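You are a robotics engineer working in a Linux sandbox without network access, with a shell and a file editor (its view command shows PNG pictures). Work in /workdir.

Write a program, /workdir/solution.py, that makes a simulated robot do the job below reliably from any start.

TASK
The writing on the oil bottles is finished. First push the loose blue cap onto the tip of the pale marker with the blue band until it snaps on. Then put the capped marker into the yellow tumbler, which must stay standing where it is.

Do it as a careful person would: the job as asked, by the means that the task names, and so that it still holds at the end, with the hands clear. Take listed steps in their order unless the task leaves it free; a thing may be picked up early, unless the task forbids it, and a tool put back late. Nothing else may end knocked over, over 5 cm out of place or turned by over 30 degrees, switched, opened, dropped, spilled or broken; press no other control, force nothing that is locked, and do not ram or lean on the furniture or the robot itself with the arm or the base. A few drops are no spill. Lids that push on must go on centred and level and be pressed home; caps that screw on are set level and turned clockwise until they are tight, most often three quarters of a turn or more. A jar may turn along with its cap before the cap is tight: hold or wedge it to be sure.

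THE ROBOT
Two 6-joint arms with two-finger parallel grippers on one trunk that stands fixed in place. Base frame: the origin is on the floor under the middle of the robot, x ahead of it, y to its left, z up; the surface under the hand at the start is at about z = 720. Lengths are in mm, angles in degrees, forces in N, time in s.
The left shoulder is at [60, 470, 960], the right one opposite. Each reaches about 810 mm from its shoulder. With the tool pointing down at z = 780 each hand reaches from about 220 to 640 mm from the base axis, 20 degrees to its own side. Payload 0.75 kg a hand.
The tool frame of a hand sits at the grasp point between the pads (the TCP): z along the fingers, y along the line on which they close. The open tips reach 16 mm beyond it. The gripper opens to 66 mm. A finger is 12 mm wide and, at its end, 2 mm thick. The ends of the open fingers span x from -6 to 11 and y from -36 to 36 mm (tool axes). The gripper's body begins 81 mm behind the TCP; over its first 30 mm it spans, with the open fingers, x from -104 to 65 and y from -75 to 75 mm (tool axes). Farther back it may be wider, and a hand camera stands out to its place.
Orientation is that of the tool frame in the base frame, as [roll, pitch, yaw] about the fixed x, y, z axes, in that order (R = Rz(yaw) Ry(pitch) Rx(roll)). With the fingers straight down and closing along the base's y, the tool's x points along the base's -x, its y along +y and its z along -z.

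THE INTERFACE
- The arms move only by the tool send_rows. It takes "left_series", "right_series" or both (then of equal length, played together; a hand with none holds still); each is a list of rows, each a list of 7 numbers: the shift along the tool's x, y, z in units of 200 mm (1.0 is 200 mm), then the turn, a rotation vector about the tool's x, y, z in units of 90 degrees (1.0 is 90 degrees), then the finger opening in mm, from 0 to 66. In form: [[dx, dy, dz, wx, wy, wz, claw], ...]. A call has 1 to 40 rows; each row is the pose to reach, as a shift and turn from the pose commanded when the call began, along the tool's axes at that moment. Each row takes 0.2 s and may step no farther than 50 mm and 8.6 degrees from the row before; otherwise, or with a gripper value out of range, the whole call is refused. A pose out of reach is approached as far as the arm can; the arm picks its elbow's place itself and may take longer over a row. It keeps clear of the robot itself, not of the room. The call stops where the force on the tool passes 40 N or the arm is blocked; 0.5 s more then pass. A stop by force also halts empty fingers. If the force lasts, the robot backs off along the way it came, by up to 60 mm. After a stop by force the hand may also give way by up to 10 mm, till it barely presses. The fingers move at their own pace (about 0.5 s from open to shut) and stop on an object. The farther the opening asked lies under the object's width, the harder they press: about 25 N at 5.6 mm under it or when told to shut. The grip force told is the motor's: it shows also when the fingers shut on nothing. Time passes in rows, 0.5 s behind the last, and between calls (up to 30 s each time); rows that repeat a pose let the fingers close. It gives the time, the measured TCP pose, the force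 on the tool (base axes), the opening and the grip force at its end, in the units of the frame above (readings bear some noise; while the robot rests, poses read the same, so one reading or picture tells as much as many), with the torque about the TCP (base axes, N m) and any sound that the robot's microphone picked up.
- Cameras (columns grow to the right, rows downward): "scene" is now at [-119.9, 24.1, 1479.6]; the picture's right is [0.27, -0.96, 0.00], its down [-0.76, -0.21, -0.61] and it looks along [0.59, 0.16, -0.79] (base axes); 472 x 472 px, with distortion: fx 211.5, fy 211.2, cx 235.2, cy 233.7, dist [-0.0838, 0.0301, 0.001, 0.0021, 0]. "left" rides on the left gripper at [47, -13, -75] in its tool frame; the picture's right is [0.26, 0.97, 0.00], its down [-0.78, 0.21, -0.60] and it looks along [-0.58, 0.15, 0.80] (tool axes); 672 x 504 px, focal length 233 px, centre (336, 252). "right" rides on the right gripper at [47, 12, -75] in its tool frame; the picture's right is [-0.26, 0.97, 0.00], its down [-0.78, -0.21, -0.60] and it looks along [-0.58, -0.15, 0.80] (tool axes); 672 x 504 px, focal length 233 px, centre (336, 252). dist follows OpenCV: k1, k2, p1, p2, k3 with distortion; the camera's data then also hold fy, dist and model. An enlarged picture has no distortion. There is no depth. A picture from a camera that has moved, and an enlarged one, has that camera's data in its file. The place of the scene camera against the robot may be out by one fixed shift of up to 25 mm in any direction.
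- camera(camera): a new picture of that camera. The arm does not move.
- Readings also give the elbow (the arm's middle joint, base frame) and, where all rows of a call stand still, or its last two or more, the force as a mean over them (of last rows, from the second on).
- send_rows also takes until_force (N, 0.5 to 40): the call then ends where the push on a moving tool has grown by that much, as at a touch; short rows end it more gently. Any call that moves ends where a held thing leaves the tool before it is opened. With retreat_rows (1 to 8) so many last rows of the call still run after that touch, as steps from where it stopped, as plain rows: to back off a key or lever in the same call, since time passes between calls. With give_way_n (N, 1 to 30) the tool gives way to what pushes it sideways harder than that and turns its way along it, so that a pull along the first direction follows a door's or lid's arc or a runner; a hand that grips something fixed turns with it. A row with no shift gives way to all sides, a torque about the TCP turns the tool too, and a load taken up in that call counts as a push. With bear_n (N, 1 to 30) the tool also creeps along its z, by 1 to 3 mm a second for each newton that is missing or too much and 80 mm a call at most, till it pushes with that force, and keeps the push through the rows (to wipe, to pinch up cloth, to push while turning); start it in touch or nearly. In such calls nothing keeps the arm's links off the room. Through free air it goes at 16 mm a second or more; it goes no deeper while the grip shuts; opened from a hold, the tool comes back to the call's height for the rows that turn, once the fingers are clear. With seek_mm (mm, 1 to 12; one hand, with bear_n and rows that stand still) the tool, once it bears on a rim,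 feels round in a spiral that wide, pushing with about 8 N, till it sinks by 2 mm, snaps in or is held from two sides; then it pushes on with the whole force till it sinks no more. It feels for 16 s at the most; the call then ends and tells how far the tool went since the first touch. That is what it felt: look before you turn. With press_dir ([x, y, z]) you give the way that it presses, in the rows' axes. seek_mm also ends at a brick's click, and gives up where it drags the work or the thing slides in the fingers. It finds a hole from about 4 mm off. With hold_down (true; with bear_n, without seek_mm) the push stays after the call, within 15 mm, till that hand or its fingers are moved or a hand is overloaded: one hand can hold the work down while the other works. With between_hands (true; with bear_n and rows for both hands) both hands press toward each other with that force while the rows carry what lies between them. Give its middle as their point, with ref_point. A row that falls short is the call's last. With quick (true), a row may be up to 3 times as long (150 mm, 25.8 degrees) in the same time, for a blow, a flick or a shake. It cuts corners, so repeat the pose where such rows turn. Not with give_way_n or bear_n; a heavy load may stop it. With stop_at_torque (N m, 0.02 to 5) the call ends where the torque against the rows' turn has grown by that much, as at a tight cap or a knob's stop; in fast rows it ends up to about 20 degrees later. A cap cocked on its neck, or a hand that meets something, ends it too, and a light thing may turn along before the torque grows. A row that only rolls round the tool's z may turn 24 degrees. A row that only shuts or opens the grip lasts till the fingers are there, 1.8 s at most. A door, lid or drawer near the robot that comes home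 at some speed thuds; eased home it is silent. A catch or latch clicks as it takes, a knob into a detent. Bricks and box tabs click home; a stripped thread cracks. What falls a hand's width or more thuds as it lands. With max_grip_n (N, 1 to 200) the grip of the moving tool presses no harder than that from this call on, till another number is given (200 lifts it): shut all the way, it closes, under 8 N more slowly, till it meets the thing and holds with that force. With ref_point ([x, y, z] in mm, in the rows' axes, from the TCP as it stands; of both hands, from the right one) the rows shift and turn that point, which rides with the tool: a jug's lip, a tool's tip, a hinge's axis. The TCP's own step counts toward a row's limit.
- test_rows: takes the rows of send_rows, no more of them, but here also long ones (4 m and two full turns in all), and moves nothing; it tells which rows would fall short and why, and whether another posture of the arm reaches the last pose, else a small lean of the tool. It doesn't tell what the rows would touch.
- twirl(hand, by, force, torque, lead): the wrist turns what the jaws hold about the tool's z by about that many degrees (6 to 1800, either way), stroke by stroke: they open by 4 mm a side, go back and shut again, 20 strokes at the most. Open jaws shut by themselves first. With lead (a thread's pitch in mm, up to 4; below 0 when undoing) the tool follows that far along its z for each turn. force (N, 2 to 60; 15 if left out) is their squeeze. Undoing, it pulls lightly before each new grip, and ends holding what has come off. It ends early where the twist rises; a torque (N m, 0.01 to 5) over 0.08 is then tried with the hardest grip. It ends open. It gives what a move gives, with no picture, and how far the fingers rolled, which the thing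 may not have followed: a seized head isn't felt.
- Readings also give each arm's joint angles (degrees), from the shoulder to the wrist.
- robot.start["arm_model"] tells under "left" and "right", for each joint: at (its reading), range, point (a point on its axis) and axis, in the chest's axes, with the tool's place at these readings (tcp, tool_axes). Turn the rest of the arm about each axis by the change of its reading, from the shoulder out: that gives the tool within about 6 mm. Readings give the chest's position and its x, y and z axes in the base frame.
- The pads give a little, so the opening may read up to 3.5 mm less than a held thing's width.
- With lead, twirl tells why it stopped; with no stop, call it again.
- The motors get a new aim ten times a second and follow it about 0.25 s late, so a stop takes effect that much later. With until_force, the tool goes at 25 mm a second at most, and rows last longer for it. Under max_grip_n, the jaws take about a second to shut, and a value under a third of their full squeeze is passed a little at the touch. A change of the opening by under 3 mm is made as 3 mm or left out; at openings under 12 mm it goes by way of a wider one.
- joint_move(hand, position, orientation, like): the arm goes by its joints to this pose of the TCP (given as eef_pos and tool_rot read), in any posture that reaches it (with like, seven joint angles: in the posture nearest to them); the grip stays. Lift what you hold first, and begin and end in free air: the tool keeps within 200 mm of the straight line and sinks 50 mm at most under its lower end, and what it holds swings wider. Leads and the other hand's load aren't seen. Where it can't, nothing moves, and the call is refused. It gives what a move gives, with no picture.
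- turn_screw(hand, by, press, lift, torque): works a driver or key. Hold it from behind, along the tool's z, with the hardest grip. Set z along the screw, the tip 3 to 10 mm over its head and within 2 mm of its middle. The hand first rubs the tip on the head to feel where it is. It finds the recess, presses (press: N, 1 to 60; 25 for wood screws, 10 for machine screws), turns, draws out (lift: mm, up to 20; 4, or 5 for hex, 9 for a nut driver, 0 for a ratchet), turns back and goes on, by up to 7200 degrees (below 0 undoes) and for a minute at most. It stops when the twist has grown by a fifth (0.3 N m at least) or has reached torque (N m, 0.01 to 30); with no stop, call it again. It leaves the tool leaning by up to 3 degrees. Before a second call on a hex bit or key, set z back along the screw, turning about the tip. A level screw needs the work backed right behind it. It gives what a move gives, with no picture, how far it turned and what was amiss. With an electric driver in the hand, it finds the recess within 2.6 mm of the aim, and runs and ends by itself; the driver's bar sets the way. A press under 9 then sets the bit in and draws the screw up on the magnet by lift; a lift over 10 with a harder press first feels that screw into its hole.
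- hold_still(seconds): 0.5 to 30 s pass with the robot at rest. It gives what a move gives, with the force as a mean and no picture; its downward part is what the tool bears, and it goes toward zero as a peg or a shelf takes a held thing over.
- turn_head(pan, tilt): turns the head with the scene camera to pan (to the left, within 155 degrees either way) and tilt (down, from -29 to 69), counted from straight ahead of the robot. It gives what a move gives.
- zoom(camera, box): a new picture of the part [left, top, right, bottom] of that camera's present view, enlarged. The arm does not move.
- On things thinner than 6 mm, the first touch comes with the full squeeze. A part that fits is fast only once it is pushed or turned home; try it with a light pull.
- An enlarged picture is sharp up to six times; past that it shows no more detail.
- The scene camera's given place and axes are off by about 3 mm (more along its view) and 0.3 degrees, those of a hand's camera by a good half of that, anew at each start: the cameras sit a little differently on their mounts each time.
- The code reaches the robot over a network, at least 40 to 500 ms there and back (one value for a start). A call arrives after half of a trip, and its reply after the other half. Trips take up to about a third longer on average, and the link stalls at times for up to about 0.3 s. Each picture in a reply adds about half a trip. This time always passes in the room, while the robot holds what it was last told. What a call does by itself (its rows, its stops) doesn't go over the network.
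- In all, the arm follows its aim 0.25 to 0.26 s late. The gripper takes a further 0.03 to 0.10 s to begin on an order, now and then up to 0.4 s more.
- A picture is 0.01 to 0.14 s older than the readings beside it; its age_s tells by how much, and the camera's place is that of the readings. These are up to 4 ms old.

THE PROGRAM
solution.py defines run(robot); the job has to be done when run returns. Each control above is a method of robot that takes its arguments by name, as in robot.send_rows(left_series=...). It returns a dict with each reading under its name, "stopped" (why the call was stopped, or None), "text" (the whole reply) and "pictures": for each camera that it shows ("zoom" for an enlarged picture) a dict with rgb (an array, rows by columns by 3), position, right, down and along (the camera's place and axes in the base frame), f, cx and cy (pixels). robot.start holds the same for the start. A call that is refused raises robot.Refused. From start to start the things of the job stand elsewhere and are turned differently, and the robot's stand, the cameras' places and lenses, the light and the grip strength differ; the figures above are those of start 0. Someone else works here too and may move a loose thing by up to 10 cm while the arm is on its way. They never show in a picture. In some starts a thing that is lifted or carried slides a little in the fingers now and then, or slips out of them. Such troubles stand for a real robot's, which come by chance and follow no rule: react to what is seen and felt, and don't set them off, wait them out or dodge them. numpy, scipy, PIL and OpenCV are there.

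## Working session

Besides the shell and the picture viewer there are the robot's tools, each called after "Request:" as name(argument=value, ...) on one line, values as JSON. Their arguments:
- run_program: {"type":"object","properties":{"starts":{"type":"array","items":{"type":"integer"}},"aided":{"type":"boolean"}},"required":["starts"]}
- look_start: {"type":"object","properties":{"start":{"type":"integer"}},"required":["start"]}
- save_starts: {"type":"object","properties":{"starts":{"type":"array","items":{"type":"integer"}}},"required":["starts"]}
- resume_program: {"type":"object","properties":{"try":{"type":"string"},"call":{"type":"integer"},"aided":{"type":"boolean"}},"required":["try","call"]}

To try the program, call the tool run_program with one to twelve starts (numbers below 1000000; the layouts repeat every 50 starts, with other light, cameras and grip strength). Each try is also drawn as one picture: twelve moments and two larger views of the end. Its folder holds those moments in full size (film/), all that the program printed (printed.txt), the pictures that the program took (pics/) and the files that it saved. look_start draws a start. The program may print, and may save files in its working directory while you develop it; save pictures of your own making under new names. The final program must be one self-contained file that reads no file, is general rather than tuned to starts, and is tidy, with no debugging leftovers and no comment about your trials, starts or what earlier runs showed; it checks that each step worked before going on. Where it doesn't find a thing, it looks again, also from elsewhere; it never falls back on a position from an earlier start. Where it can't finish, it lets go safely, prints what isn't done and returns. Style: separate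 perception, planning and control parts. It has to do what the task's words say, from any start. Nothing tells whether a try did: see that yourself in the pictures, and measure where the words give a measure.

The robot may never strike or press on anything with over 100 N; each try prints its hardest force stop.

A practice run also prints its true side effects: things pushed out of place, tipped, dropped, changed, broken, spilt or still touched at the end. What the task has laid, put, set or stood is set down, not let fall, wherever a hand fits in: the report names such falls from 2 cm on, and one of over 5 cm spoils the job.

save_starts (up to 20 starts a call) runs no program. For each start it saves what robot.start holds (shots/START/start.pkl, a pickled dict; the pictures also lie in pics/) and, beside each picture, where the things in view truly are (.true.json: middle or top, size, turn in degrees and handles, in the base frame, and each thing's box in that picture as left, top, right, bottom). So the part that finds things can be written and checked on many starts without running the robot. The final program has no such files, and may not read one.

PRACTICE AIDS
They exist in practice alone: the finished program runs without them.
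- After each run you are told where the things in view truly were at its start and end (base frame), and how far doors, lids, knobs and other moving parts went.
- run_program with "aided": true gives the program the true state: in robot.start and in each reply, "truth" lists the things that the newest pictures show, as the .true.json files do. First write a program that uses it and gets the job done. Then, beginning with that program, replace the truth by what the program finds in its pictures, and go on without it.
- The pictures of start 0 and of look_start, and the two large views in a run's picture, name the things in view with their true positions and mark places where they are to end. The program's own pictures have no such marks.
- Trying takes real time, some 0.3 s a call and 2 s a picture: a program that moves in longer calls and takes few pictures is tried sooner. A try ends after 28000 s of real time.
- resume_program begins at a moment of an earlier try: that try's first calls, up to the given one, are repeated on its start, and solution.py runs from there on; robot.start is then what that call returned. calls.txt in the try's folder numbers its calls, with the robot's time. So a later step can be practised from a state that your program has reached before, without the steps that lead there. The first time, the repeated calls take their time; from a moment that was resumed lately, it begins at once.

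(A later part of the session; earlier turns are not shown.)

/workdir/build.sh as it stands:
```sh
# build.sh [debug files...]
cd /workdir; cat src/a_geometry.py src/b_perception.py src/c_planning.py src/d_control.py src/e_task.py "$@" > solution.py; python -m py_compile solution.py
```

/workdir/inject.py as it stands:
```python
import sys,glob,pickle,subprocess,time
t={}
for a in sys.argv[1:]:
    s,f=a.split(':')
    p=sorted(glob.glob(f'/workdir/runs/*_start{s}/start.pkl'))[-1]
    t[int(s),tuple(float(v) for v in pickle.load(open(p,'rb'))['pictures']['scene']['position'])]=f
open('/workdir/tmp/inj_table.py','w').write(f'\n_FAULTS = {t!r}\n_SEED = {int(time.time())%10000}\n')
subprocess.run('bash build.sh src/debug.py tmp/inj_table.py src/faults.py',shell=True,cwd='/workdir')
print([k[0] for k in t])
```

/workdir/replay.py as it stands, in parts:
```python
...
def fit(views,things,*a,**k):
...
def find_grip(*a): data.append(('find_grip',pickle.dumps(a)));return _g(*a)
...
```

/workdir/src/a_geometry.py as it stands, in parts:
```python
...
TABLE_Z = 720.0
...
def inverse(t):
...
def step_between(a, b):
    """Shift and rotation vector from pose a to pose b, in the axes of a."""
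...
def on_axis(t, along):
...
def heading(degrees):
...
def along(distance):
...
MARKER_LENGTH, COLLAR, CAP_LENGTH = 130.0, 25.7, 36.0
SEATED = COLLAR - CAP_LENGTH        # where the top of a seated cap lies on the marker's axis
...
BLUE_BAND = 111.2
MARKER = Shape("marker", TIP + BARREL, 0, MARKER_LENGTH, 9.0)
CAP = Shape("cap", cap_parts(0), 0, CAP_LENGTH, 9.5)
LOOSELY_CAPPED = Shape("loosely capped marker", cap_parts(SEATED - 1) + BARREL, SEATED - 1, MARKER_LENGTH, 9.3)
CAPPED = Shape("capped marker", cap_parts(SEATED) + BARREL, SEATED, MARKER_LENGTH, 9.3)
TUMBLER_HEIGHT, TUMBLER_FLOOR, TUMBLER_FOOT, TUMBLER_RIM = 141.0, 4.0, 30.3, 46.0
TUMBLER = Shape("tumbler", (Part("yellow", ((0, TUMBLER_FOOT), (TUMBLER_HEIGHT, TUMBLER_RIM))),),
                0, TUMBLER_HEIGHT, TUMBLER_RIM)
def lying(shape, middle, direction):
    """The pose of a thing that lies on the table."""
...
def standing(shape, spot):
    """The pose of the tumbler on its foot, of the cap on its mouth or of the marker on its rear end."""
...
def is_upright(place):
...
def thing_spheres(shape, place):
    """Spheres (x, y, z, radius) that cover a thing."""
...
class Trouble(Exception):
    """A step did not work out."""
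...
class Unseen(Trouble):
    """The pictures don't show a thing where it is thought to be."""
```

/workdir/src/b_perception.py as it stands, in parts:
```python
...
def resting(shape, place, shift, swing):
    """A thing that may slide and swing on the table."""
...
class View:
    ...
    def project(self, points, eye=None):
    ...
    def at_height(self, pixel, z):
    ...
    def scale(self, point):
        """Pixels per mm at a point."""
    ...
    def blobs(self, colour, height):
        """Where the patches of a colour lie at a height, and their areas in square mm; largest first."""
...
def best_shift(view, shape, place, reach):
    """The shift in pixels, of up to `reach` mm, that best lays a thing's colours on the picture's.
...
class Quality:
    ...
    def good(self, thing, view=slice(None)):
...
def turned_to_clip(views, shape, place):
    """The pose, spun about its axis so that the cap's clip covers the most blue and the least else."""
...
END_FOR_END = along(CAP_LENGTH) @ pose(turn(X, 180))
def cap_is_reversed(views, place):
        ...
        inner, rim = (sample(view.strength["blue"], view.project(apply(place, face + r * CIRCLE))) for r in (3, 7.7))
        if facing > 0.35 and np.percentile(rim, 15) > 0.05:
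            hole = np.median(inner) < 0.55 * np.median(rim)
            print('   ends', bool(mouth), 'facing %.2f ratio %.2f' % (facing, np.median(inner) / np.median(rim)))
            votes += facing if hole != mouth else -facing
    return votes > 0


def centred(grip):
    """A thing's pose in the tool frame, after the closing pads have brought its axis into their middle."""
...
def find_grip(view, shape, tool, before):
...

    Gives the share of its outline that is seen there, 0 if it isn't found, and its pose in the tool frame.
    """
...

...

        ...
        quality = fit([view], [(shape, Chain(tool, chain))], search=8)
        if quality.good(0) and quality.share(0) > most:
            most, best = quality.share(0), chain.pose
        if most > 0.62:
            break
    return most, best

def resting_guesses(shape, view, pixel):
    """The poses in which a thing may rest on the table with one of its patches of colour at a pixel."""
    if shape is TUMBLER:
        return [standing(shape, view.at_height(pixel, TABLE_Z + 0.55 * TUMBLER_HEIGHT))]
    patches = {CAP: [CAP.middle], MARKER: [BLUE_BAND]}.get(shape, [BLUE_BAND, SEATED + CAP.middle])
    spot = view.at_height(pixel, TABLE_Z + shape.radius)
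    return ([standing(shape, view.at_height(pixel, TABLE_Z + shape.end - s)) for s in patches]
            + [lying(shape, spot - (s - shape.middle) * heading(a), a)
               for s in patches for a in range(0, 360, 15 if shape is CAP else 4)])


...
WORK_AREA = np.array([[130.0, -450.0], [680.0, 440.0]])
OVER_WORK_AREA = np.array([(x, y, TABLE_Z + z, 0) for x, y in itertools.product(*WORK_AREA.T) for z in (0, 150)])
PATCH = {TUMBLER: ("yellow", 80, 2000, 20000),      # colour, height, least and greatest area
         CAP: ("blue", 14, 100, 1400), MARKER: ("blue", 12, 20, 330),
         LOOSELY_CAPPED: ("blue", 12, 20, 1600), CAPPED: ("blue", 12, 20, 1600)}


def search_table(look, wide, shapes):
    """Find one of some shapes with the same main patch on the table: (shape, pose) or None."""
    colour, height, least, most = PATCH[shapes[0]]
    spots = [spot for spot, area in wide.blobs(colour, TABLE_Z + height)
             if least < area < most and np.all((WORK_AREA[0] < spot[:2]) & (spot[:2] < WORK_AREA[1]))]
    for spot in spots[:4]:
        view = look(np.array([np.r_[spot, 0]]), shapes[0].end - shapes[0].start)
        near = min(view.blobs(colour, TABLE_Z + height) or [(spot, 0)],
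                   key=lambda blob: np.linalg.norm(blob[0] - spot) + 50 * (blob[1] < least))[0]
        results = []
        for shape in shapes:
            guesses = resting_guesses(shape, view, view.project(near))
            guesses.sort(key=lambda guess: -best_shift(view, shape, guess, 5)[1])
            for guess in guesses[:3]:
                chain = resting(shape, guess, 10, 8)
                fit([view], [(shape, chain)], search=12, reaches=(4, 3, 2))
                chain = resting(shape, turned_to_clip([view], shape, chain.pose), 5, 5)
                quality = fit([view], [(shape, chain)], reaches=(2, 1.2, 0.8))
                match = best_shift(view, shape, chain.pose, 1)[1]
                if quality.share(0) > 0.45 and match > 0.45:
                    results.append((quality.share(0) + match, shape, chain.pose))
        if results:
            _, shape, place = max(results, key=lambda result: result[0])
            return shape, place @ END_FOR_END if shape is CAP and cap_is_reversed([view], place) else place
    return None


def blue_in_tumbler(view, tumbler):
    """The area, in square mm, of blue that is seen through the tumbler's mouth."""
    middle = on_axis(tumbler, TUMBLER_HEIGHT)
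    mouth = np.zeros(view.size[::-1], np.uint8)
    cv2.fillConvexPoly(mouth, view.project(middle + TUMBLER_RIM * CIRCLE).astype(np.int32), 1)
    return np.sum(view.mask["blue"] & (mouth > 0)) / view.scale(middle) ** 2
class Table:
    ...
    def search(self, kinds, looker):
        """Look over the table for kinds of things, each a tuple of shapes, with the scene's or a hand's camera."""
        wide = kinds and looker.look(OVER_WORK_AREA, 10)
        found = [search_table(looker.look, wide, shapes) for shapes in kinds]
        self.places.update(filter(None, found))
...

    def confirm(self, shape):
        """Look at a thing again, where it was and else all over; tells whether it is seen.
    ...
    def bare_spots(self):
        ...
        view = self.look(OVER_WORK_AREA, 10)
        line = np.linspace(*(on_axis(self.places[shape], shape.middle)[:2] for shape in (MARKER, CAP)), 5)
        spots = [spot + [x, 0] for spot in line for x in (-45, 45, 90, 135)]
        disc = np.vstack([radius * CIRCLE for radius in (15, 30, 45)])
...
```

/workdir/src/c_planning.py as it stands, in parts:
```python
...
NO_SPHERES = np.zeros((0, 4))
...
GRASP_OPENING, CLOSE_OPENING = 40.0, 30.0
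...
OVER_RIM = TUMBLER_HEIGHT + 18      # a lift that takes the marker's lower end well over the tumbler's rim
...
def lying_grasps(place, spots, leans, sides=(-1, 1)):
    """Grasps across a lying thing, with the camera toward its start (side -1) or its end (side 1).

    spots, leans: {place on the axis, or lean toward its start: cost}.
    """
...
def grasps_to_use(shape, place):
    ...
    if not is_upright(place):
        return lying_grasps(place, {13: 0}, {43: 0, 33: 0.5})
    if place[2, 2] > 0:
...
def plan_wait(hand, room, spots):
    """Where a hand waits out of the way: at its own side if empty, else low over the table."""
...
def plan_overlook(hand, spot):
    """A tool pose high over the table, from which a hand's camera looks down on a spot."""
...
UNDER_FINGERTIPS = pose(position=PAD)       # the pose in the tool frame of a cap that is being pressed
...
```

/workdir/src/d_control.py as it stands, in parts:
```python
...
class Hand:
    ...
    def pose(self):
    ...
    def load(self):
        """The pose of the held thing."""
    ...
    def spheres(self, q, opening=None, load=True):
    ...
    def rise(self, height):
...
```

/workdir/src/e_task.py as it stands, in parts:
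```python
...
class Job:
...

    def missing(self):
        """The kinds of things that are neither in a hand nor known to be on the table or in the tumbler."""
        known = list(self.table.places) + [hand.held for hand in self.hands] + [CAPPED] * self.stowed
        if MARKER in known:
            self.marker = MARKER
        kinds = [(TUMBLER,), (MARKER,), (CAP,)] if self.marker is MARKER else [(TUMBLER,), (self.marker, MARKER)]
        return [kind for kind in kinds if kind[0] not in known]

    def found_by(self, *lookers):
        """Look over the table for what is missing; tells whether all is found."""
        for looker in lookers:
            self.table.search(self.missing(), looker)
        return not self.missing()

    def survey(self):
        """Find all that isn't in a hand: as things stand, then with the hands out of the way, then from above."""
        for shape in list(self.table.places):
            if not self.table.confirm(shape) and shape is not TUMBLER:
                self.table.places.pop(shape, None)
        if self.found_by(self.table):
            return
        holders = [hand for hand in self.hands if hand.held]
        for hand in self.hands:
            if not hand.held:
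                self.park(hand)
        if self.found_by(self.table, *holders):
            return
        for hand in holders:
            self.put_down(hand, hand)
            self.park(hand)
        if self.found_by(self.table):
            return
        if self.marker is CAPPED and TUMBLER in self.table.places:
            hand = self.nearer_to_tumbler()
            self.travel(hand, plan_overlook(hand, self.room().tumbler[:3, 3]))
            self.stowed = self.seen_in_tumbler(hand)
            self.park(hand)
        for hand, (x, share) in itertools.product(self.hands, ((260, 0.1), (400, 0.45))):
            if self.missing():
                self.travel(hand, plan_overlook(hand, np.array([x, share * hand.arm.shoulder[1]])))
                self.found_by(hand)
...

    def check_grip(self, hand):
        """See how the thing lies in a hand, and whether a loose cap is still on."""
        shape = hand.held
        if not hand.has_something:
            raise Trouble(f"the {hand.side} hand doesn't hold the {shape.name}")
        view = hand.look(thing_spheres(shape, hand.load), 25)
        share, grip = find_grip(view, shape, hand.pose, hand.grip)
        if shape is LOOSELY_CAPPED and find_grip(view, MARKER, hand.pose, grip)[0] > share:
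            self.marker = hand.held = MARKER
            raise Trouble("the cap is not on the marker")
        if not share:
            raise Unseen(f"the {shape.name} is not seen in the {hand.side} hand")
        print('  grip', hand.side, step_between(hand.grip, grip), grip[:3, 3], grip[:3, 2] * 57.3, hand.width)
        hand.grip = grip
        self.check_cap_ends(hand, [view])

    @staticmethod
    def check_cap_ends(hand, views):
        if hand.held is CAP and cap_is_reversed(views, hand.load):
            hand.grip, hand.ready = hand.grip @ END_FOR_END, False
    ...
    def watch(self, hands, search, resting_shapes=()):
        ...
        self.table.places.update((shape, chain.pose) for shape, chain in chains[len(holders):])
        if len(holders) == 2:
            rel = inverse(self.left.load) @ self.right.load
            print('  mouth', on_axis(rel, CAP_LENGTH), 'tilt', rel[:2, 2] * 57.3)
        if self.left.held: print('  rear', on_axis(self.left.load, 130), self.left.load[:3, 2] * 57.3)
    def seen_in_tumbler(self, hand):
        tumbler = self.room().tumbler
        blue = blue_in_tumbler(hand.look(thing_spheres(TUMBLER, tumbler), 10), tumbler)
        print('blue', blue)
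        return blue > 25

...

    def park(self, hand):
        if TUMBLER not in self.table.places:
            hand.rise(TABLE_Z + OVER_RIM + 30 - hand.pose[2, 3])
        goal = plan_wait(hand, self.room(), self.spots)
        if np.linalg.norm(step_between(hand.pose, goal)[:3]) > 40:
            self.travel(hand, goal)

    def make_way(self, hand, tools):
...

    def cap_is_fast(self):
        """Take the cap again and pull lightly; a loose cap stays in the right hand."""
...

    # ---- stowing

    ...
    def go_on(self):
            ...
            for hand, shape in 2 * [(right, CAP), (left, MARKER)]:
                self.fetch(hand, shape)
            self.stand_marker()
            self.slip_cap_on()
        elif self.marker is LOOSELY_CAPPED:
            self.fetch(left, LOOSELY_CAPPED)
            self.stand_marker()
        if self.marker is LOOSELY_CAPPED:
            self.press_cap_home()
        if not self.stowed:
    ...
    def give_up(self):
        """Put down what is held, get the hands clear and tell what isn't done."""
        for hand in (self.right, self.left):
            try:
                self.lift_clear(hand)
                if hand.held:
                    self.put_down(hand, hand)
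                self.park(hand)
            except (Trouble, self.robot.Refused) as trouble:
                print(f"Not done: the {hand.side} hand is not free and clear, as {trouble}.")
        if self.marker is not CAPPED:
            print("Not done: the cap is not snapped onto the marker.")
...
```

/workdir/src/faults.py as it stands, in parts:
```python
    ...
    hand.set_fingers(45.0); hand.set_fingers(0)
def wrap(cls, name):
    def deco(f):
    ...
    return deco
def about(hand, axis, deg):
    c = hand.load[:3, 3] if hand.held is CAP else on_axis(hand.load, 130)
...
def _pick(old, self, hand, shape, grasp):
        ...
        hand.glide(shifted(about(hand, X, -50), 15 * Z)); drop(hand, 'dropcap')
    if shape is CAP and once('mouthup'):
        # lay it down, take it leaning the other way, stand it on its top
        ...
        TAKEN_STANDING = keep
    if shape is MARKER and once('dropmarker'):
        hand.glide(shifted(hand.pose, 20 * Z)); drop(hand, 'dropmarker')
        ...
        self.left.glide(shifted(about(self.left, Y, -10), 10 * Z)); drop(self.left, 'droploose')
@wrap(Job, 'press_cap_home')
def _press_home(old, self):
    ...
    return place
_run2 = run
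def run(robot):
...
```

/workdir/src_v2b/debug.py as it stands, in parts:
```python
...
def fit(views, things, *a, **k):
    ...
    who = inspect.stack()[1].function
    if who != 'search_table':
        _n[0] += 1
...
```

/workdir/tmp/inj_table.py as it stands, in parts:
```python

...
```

View /workdir/tmp/a.png

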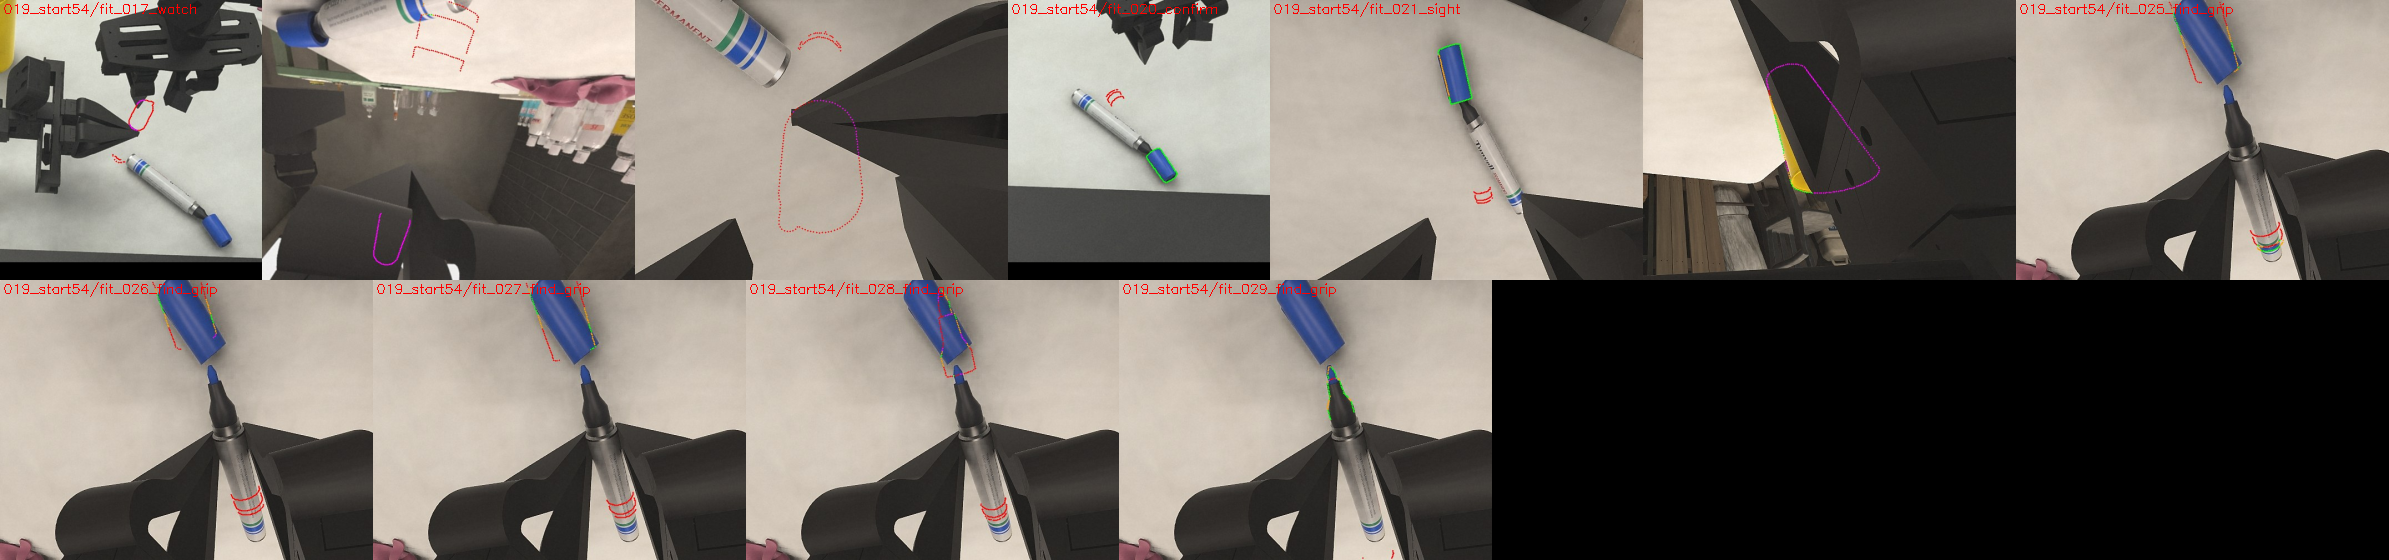

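```bash
cd /workdir && cp -r src src_v3a && python - <<'E'
import re
def sub(f,a,b,n=1):
    s=open(f).read(); assert s.count(a)>=1,(f,a); assert n!=1 or s.count(a)==1,(f,a,s.count(a)); open(f,'w').write(s.replace(a,b))
P,C,D,T,G=('src/'+x+'.py' for x in ('b_perception','c_planning','d_control','e_task','a_geometry'))
# ---- strip debug prints
for f in (P,D,T):
    s=open(f).read()
    s=s.replace("""        if len(holders) == 2:
            rel = inverse(self.left.load) @ self.right.load
""","")
    s='\n'.join(l for l in s.split('\n') if not re.search(r"print\('",l))
    open(f,'w').write(s)
sub(G,"TUMBLER_HEIGHT, TUMBLER_FLOOR,","MARKER_SHAPES = (MARKER, LOOSELY_CAPPED, CAPPED)\nTUMBLER_HEIGHT, TUMBLER_FLOOR,")
# ---- perception
sub(P,"""        if facing > 0.35 and np.percentile(rim, 15) > 0.05:
            hole = np.median(inner) < 0.55 * np.median(rim)
            votes += facing if hole != mouth else -facing
""","""        if facing > 0.67 and np.percentile(rim, 15) > 0.05:     # seen aslant, the hole's wall looks blue too
            hole = np.median(inner) < 0.57 * np.median(rim)
            votes += view.scale(place[:3, 3]) * (1 if hole != mouth else -1)
""")
sub(P,"""    Gives the share of its outline that is seen there, 0 if it isn't found, and its pose in the tool frame.""",
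"""    Gives how much of its outline is seen there, 0 if it isn't found, and its pose in the tool frame.""")
sub(P,"""        if quality.good(0) and quality.share(0) > most:
            most, best = quality.share(0), chain.pose
        if most > 0.62:
            break
""","""        support = quality.agree.sum() * quality.share(0)
        if quality.good(0) and support > most:
            most, best = support, chain.pose
            if quality.share(0) > 0.62:
                break
""")
sub(P,'''    """The poses in which a thing may rest on the table with one of its patches of colour at a pixel."""''',
'''    """The poses in which a thing may rest on the table with its patch of colour at a pixel."""''')
sub(P,"""    patches = {CAP: [CAP.middle], MARKER: [BLUE_BAND]}.get(shape, [BLUE_BAND, SEATED + CAP.middle])
    spot = view.at_height(pixel, TABLE_Z + shape.radius)
    return ([standing(shape, view.at_height(pixel, TABLE_Z + shape.end - s)) for s in patches]
            + [lying(shape, spot - (s - shape.middle) * heading(a), a)
               for s in patches for a in range(0, 360, 15 if shape is CAP else 4)])
""","""    patch, step = (CAP.middle, 15) if shape is CAP else (BLUE_BAND, 4)
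    spot = view.at_height(pixel, TABLE_Z + shape.radius)
    return ([standing(shape, view.at_height(pixel, TABLE_Z + shape.end - patch))]
            + [lying(shape, spot - (patch - shape.middle) * heading(a), a) for a in range(0, 360, step)])
""")
s=open(P).read()
a=s.index("PATCH = {TUMBLER"); b=s.index("def blue_in_tumbler")
s=s[:a]+'''PATCH = {TUMBLER: ("yellow", 80, 2000, 20000),      # colour, height, least and greatest area
         CAP: ("blue", 14, 100, 1400),
         **dict.fromkeys(MARKER_SHAPES, ("blue", 12, 20, 330))}


def resting_fits(view, shape, pixel):
    """The ways in which a thing with its patch of colour at a pixel fits a picture: (score, shape, pose)."""
    guesses = sorted(resting_guesses(shape, view, pixel), key=lambda guess: -best_shift(view, shape, guess, 5)[1])[:3]
    if shape is CAP:
        guesses += [guess @ END_FOR_END for guess in guesses]
    for guess in guesses:
        chain = resting(shape, guess, 10, 8)
        fit([view], [(shape, chain)], search=12, reaches=(4, 3, 2))
        chain = resting(shape, turned_to_clip([view], shape, chain.pose), 5, 5)
        share = fit([view], [(shape, chain)], reaches=(2, 1.2, 0.8)).share(0)
        match = best_shift(view, shape, chain.pose, 1)[1]
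        if share > 0.5 and match > 0.45 and not (shape is CAP and cap_is_reversed([view], chain.pose)):
            yield share + match, shape, chain.pose


def search_table(look, wide, shapes):
    """Find one of some shapes with the same patch of colour on the table: (shape, pose) or None."""
    colour, height, least, most = PATCH[shapes[0]]
    spots = [spot for spot, area in wide.blobs(colour, TABLE_Z + height)
             if least < area < most and np.all((WORK_AREA[0] < spot[:2]) & (spot[:2] < WORK_AREA[1]))]
    found = []
    for spot in spots[:8]:
        view = look(np.array([np.r_[spot, 0]]), shapes[0].end - shapes[0].start)
        near = min(view.blobs(colour, TABLE_Z + height) or [(spot, 0)],
                   key=lambda blob: np.linalg.norm(blob[0] - spot) + 50 * (blob[1] < least))[0]
        found += [way for shape in shapes for way in resting_fits(view, shape, view.project(near))]
        if any(score > 1.4 for score, _, _ in found):
            break
    return max(found, key=lambda way: way[0])[1:] if found else None


'''+s[b:]
open(P,'w').write(s)
sub(P,"""        wide = kinds and looker.look(OVER_WORK_AREA, 10)
""","""        wide = looker.look(OVER_WORK_AREA, 10)
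""")
# ---- planning
sub(C,'''    spots, leans: {place on the axis, or lean toward its start: cost}.''','''    spots, leans: {place on the axis, or the hand's lean toward the thing's end: cost}.''')
sub(C,"return lying_grasps(place, {13: 0}, {43: 0, 33: 0.5})","return lying_grasps(place, {13: 0}, {-43: 0, -33: 0.5})")
# ---- task
s=open(T).read()
a=s.index("    def missing(self):"); b=s.index("    def confirm(self, shape):")
s=s[:a]+'''    def missing(self):
        """The kinds of things, each with the shapes it may have, whose place isn't known."""
        held = [hand.held for hand in self.hands]
        if self.marker is not MARKER:
            kinds = [] if self.stowed else [(self.marker, MARKER)]
        else:
            kinds = [(MARKER,)] if CAP in held else [(MARKER, LOOSELY_CAPPED), (CAP,)]
        return [kind for kind in [(TUMBLER,)] + kinds if kind[0] not in held + list(self.table.places)]

    def lookers(self):
        """Cameras to look over the table with: as things stand, then with the hands out of the way, then from above."""
        yield self.table
        for hand in sorted(self.hands, key=lambda hand: bool(hand.held)):
            self.step_aside(hand)
            yield self.table
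        for hand in self.hands:
            if hand.held:
                self.put_down(hand, hand)
                self.park(hand)
                yield self.table
        if self.marker is CAPPED and TUMBLER in self.table.places:
            hand = self.nearer_to_tumbler()
            self.travel(hand, plan_overlook(hand, self.room().tumbler[:3, 3]))
            self.stowed = self.seen_in_tumbler(hand)
            yield hand
        for hand, (x, share) in itertools.product(self.hands, ((260, 0.1), (400, 0.45))):
            self.park(self.other(hand))
            self.travel(hand, plan_overlook(hand, np.array([x, share * hand.arm.shoulder[1]])))
            yield hand
        self.park(hand)

    def survey(self):
        """Find all that isn't in a hand. The marker is looked for anew, as its cap may have come off or on."""
        places = self.table.places
        for shape in list(places):
            if shape in MARKER_SHAPES or not self.table.confirm(shape) and shape is CAP:
                places.pop(shape, None)
        for looker in self.lookers():
            if self.missing():
                self.table.search(self.missing(), looker)
            self.marker = next((shape for shape in MARKER_SHAPES if shape in places), self.marker)
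            if self.marker is not MARKER:
                places.pop(CAP, None)
            if not self.missing():
                return
        raise Trouble(f"the {self.missing()[0][0].name} is not to be seen")

'''+s[b:]
a=s.index("    def check_grip(self, hand):"); b=s.index("    @staticmethod")
s=s[:a]+'''    def check_grip(self, hand):
        """See how the thing lies in a hand, and whether a cap that is nowhere else is on the marker."""
        shape = hand.held
        if not hand.has_something:
            raise Trouble(f"the {hand.side} hand doesn't hold the {shape.name}")
        view = hand.look(thing_spheres(shape, hand.load), 25)
        support, grip = find_grip(view, shape, hand.pose, hand.grip)
        if shape is LOOSELY_CAPPED or shape is MARKER and (CAP,) in self.missing():
            rival = MARKER if shape is LOOSELY_CAPPED else LOOSELY_CAPPED
            rival_support, rival_grip = find_grip(view, rival, hand.pose, grip)
            if rival_support > support + 15:
                self.marker, hand.held, hand.grip = rival, rival, rival_grip
                raise Trouble(f"the {shape.name} has become a {rival.name}")
        if not support:
            raise Unseen(f"the {shape.name} is not seen in the {hand.side} hand")
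        hand.grip = grip
        self.check_cap_ends(hand, [view])

'''+s[b:]
open(T,'w').write(s)
sub(T,"""        blue = blue_in_tumbler(hand.look(thing_spheres(TUMBLER, tumbler), 10), tumbler)
        return blue > 25
""","""        return bool(blue_in_tumbler(hand.look(thing_spheres(TUMBLER, tumbler), 10), tumbler) > 25)
""")
sub(T,"""    def park(self, hand):
        if TUMBLER not in self.table.places:
            hand.rise(TABLE_Z + OVER_RIM + 30 - hand.pose[2, 3])
        goal = plan_wait(hand, self.room(), self.spots)
        if np.linalg.norm(step_between(hand.pose, goal)[:3]) > 40:
            self.travel(hand, goal)
""","""    def park(self, hand, away_from=NO_SPHERES):
        if TUMBLER not in self.table.places:
            hand.rise(TABLE_Z + OVER_RIM + 30 - hand.pose[2, 3])
        goal = plan_wait(hand, self.room(spheres=away_from), self.spots)
        if np.linalg.norm(step_between(hand.pose, goal)[:3]) > 40:
            self.travel(hand, goal)

    def step_aside(self, hand):
        \"\"\"Uncover the part of the table that a hand hides from the scene camera.\"\"\"
        other = self.other(hand)
        here = thing_spheres(hand.held, hand.load) + [0, 0, 0, 60] if hand.held else NO_SPHERES
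        try:
            self.park(hand, np.vstack([here, other.spheres(other.q)]))
        except NoWay:
            pass
""")
s=open(T).read()
a=s.index("    def cap_is_fast(self):"); b=s.index("    # ---- stowing")
s=s[:a]+'''    def press_cap(self):
        right = self.right
        right.opening = 0
        right.glide(self.in_line(UNDER_FINGERTIPS, COLLAR - 12), pace=5)
        right.glide(self.in_line(UNDER_FINGERTIPS, COLLAR - 5), pace=5, tolerance=0.8)
        right.glide(self.in_line(UNDER_FINGERTIPS, COLLAR), pace=3, touching=True)
        self.presses += 1
        right.press(lambda: "snap" in right.heard)
        right.glide(self.in_line(UNDER_FINGERTIPS, COLLAR - 30))
        if "snap" not in right.heard:
            raise Trouble("the cap did not snap on")

    def try_cap(self):
        """Take the cap again and pull lightly; a loose cap stays in the right hand."""
        left, right = self.hands
        right.set_fingers(CLOSE_OPENING)
        right.glide(self.in_line(UNDER_FINGERTIPS, COLLAR - 5), pace=5, tolerance=1.5)
        right.glide(self.in_line(UNDER_FINGERTIPS, COLLAR + 18), pace=5, tolerance=1.5)
        right.set_fingers(0)
        before = inverse(left.pose) @ right.pose
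        grip = centred(inverse(right.pose) @ left.load @ along(SEATED))
        right.glide(right.pose @ along(-12), pace=4, touching=True)
        if step_between(before, inverse(left.pose) @ right.pose)[2] < -6:
            self.marker, left.held, right.held, right.grip, right.ready = MARKER, MARKER, CAP, grip, True
            right.glide(right.pose @ along(-35))
            raise Trouble("the cap was still loose")
        right.set_fingers(CLOSE_OPENING)
        right.glide(right.pose @ along(-35))

    def fasten_cap(self):
        """Press the cap till it is heard to snap; if two presses were silent, try whether it holds."""
        left, right = self.hands
        way = step_between(right.pose, self.in_line(UNDER_FINGERTIPS, COLLAR - 25))
        if np.abs(way / [1, 1, 4, 1, 1, 1]).max() > 8:
            self.go_over_marker(UNDER_FINGERTIPS, 25)
        self.watch(self.hands, 8 + 12 * bool(self.presses))
        if self.presses < 2:
            self.press_cap()
        else:
            self.try_cap()
        self.marker, left.held, left.ready = CAPPED, CAPPED, False
        right.opening = GRASP_OPENING
        self.park(right)
        left.rise(25)

'''+s[b:]
s=s.replace("self.press_cap_home()","self.fasten_cap()")
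open(T,'w').write(s)
sub(T,"""        for hand in (self.right, self.left):
            try:
                self.lift_clear(hand)
                if hand.held:
                    self.put_down(hand, hand)
                self.park(hand)
            except (Trouble, self.robot.Refused) as trouble:
                print(f"Not done: the {hand.side} hand is not free and clear, as {trouble}.")
""","""        busy = [self.right, self.left]
        for hand in 3 * busy:
            try:
                if hand in busy:
                    self.lift_clear(hand)
                    if hand.held:
                        self.put_down(hand, hand)
                    self.park(hand)
                    busy.remove(hand)
            except (Trouble, self.robot.Refused) as trouble:
                print(f"Trouble: {trouble}")
        for hand in busy:
            print(f"Not done: the {hand.side} hand is not free and clear.")
""")
E
cat >> src/debug.py <<'E'

def wrap(cls, name):
    def deco(f):
        old = getattr(cls, name)
        setattr(cls, name, lambda self, *a, **k: f(old, self, *a, **k))
    return deco
@wrap(Job, 'sight')
def _(old, self, hand, *a, **k):
    old(self, hand, *a, **k)
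    print('  offsets', hand.side, hand.offsets)
@wrap(Job, 'check_grip')
def _(old, self, hand):
    before = hand.grip
    old(self, hand)
    print('  grip', hand.side, step_between(before, hand.grip), hand.grip[:3, 3], hand.grip[:3, 2] * 57.3, hand.width)
@wrap(Job, 'watch')
def _(old, self, hands, *a, **k):
    old(self, hands, *a, **k)
    if self.left.held and self.right.held and len(hands) == 2:
        rel = inverse(self.left.load) @ self.right.load
        print('  mouth', on_axis(rel, CAP_LENGTH), 'tilt', rel[:2, 2] * 57.3)
    if self.left.held: print('  rear', on_axis(self.left.load, 130), self.left.load[:3, 2] * 57.3)
@wrap(Job, 'survey')
def _(old, self):
    old(self)
    print('survey', {s.name: (on_axis(p, s.middle), p[:3, 2]) for s, p in self.table.places.items()})
@wrap(Job, 'pick')
def _(old, self, hand, shape, grasp):
    p = self.table.places[shape]
    print('pick', hand.side, shape.name, on_axis(p, shape.middle), p[:3, 2], 'tool z', (p @ grasp.tool)[:3, 2])
    old(self, hand, shape, grasp)
@wrap(Job, 'put_down')
def _(old, self, hand, taker):
    shape = hand.held
    old(self, hand, taker)
    p = self.table.places[shape]
    print('put', hand.side, shape.name, on_axis(p, shape.middle), p[:3, 2])
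@wrap(Hand, 'press')
def _(old, self, done):
    start, k = self.pose, [3]
    def d():
        k[0] += 3
        print('   F', k[0], step_between(start, self.pose), self.reply[self.side + '_force'])
        return done()
    old(self, d)
_blue = blue_in_tumbler
def blue_in_tumbler(*a):
    r = _blue(*a); print('blue', r); return r
_rf = resting_fits
def resting_fits(view, shape, pixel):
    r = list(_rf(view, shape, pixel))
    print('  search', shape.name, view.at_height(pixel, TABLE_Z + 12), [(round(float(s), 2), p[:3, 2]) for s, _, p in r])
    return r
E
sed -i "s/if who != 'search_table':/if who != 'resting_fits':/" src/debug.py
python - <<'E'
s=open('/workdir/src/faults.py').read()
a=s.index("def wrap(cls"); b=s.index("def about")
s=s[:a]+s[b:]
a=s.index("    if shape is CAP and once('mouthup'):"); b=s.index("    if shape is MARKER and once('dropmarker')")
s=s[:a]+s[b:]
s=s.replace("'press_cap_home'","'fasten_cap'")
s=s.replace("_run2 = run","""_liar = [False]
_rev = cap_is_reversed
def cap_is_reversed(*a):
    return False if _liar[0] else _rev(*a)
@wrap(Job, 'fetch')
def _(old, self, hand, shape):
    if shape is CAP and CAP in self.table.places and not is_upright(self.table.places[CAP]) and once('mouthup'):
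        self.table.places[CAP] = self.table.places[CAP] @ END_FOR_END
        _liar[0] = True
        print('INJ flipped the belief')
    old(self, hand, shape)
@wrap(Job, 'put_down')
def _(old, self, hand, taker):
    old(self, hand, taker)
    if CAP in self.table.places and is_upright(self.table.places[CAP]): _liar[0] = False
_run2 = run""")
open('/workdir/src/faults.py','w').write(s)
E
grep -n "print" src/[a-e]_*.py; bash build.sh src/debug.py; cat replay.py | head -50; sed -n 1,60p tmp/e15.py
```

```text
src/e_task.py:429:                print(f"Trouble: {trouble}")
src/e_task.py:431:            print(f"Not done: the {hand.side} hand is not free and clear.")
src/e_task.py:433:            print("Not done: the cap is not snapped onto the marker.")
src/e_task.py:434:        print("Not done: the marker is not in the tumbler." if not self.stowed
src/e_task.py:449:            return print("Done: the capped marker stands in the tumbler.")
src/e_task.py:451:            print(f"Trouble: {trouble}")
# replay.py RUNDIR : re-runs a try's own solution.py on its recorded replies and stores the inputs of its fits
import sys,os,json,pickle,inspect,types,numpy as np
from PIL import Image
run=os.path.abspath(sys.argv[1]);src=open(run+'/solution.py').read().split('# ---- development only')[0]
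import __main__ as M
exec(src,M.__dict__);run_program=M.run;run=os.path.abspath(sys.argv[1])
M.print=lambda *a:None
log=pickle.load(open(run+'/log.pkl','rb'))
import glob
zooms=sorted((f[:-4] for f in glob.glob(run+'/pics/*_zoom.png')),key=lambda f:int(f.split('/')[-1].split('_')[0]))
class End(Exception):pass
class Robot:
    class Refused(Exception):pass
    start=pickle.load(open(run+'/start.pkl','rb'));k=0
    def __getattr__(s,name):
        def call(**a):
            if Robot.k>=len(log) or log[Robot.k]['name']!=name: raise End(Robot.k)
            e=log[Robot.k];Robot.k+=1;r=dict(e['reply'])
            if name=='zoom':
                f=zooms.pop(0);p={k:(np.array(v) if isinstance(v,list) else v) for k,v in json.load(open(f+'.json')).items()}
                p['rgb']=np.array(Image.open(f+'.png').convert('RGB'));p['file']=f;r['pictures']={'zoom':p}
            return r
        return call
_vi=View.__init__
def vi(s,picture,white,camera): _vi(s,picture,white,camera);s.file,s.white=picture['file'],white
View.__init__=vi
View.__getstate__=lambda s:dict(file=s.file,white=s.white,camera=s.camera)
data=[];_f=M.fit;_g=M.find_grip
def fit(views,things,*a,**k):
    who=inspect.stack()[1].function
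    if who not in('search_table','find_grip'): data.append((who,pickle.dumps((views,things,a,k))))
    return _f(views,things,*a,**k)
def find_grip(*a): data.append(('find_grip',pickle.dumps(a)));return _g(*a)
try: run_program(Robot())
except End as e: sys.stdout.write(f'end {e} of {len(log)}\n')
os.makedirs('/workdir/data',exist_ok=True);pickle.dump(data,open('/workdir/data/'+os.path.basename(run)+'.pkl','wb'));sys.stdout.write(f'{run} {len(data)} {Robot.k}/{len(log)}\n')
exec(open('/workdir/tmp/e14.py').read().split("if __name__")[0])
for s in range(20):
    r,eye,T,L,R,room=setup(s);L.width=R.width=18
    mk=lying(MARKER,T['blue marker'],88);cap=pose_along(T['blue marker cap']+[0,0,18],-Z,-Y)
    spots=[p+[x,0] for p in np.linspace(T['blue marker'][:2],T['blue marker cap'][:2],5) for x in (-45,0,45,90,135)]
    t=time.time()
    g2,c2=choose_grasp(R,room,cap,grasps_to_use(CAP,cap));R.q=R.posture_for(backed_off(cap@g2.tool));R.held,R.grip=CAP,inverse(g2.tool)
    g,c=choose_grasp(L,room,mk,grasps_to_use(MARKER,mk))
    print(s,T['yellow tumbler'][:2],'cap %.1f mk %.1f'%(c2,c),end=' ')
    if c>4:
        g,c=choose_grasp(L,room,mk,grasps_to_move(MARKER,mk));L.q=L.posture_for(backed_off(mk@g.tool));L.held,L.grip=MARKER,inverse(g.tool)
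        mk=plan_rest(L,L,room,spots);g,c2=choose_grasp(L,room,mk,grasps_to_use(MARKER,mk));print('move %.1f %.1f'%(c,c2),end=' ')
    L.q=L.posture_for(backed_off(mk@g.tool));L.held,L.grip=MARKER,inverse(g.tool)
    print(L.grip[:3,3].round(),L.grip[:3,2].round(1),end=' ')
    m=plan_stand(L,R,room,eye,spots);n=len(plan_route(L,room,shifted(m,22*Z)@inverse(L.grip)));L.q=L.posture_for(m@inverse(L.grip))
    rm=Room(room.tumbler,L.spheres(L.q,load=False));o=min(over_options(R,R.grip,rm,eye,m),key=lambda o:o[0])
    print('stand',n,on_axis(m,130)[:2].round(),m[:3,2].round(1),L.q.round(),'over %.1f'%o[0],R.posture_for(o[1]).round())
    L.held=CAPPED;L.q=L.posture_for(shifted(L.pose,25*Z));pl=plan_rest(L,L,room,spots);n=len(plan_route(L,room,shifted(pl,30*Z)@inverse(L.grip)))
    g,c=choose_grasp(L,room,pl,grasps_to_use(CAPPED,pl));L.q=L.posture_for(backed_off(pl@g.tool));L.grip=inverse(g.tool)
    print('     rest',n,on_axis(pl,60)[:2].round(),pl[:3,2].round(1),'%.1f'%c,L.grip[:3,2].round(1),L.q.round(),end=' ')
    st=plan_stow(L,room);tl=st@inverse(L.grip)
    rt=plan_route(L,room,shifted(tl,OVER_RIM*Z))
    print('stow',st[:3,2].round(2),tl[:3,2].round(1),rt[-1].round(),len(rt),'gap %.0f'%room.gap(L.spheres(L.posture_for(tl),30,load=False)),'%.1fs'%(time.time()-t))
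```

```bash
cd /workdir && python - <<'E'
def sub(f,a,b,n=1):
    s=open(f).read(); assert s.count(a)==1,(f,a,s.count(a)); open(f,'w').write(s.replace(a,b))
P,C,D,T,G=('src/'+x+'.py' for x in ('b_perception','c_planning','d_control','e_task','a_geometry'))
sub(P,"""        line = np.linspace(*(on_axis(self.places[shape], shape.middle)[:2] for shape in (MARKER, CAP)), 5)
""","""        ends = [on_axis(place, shape.middle)[:2] for shape, place in self.places.items() if shape is not TUMBLER]
        line = np.linspace(ends[0], ends[-1], 5)
""")
sub(T,"""                self.fetch(hand, shape)
            self.stand_marker()
""","""                self.fetch(hand, shape)
            if not right.ready:
                raise Trouble("the cap had to be put down again")
            self.stand_marker()
""")
E
python inject.py 50:dropcap 51:dropcaphigh 54:droploose 59:dropin 60:deaf 52:dropcap+mouthup 53:standbare 55:movecap0+movemarker0+movecapped0+movetumbler 57:movecap1+movemarker1+movecapped1 62:movecap2+movemarker2+movecapped2 64:dropcaphigh 65:droploose
```

```text
[50, 51, 54, 59, 60, 52, 53, 55, 57, 62, 64, 65]
```

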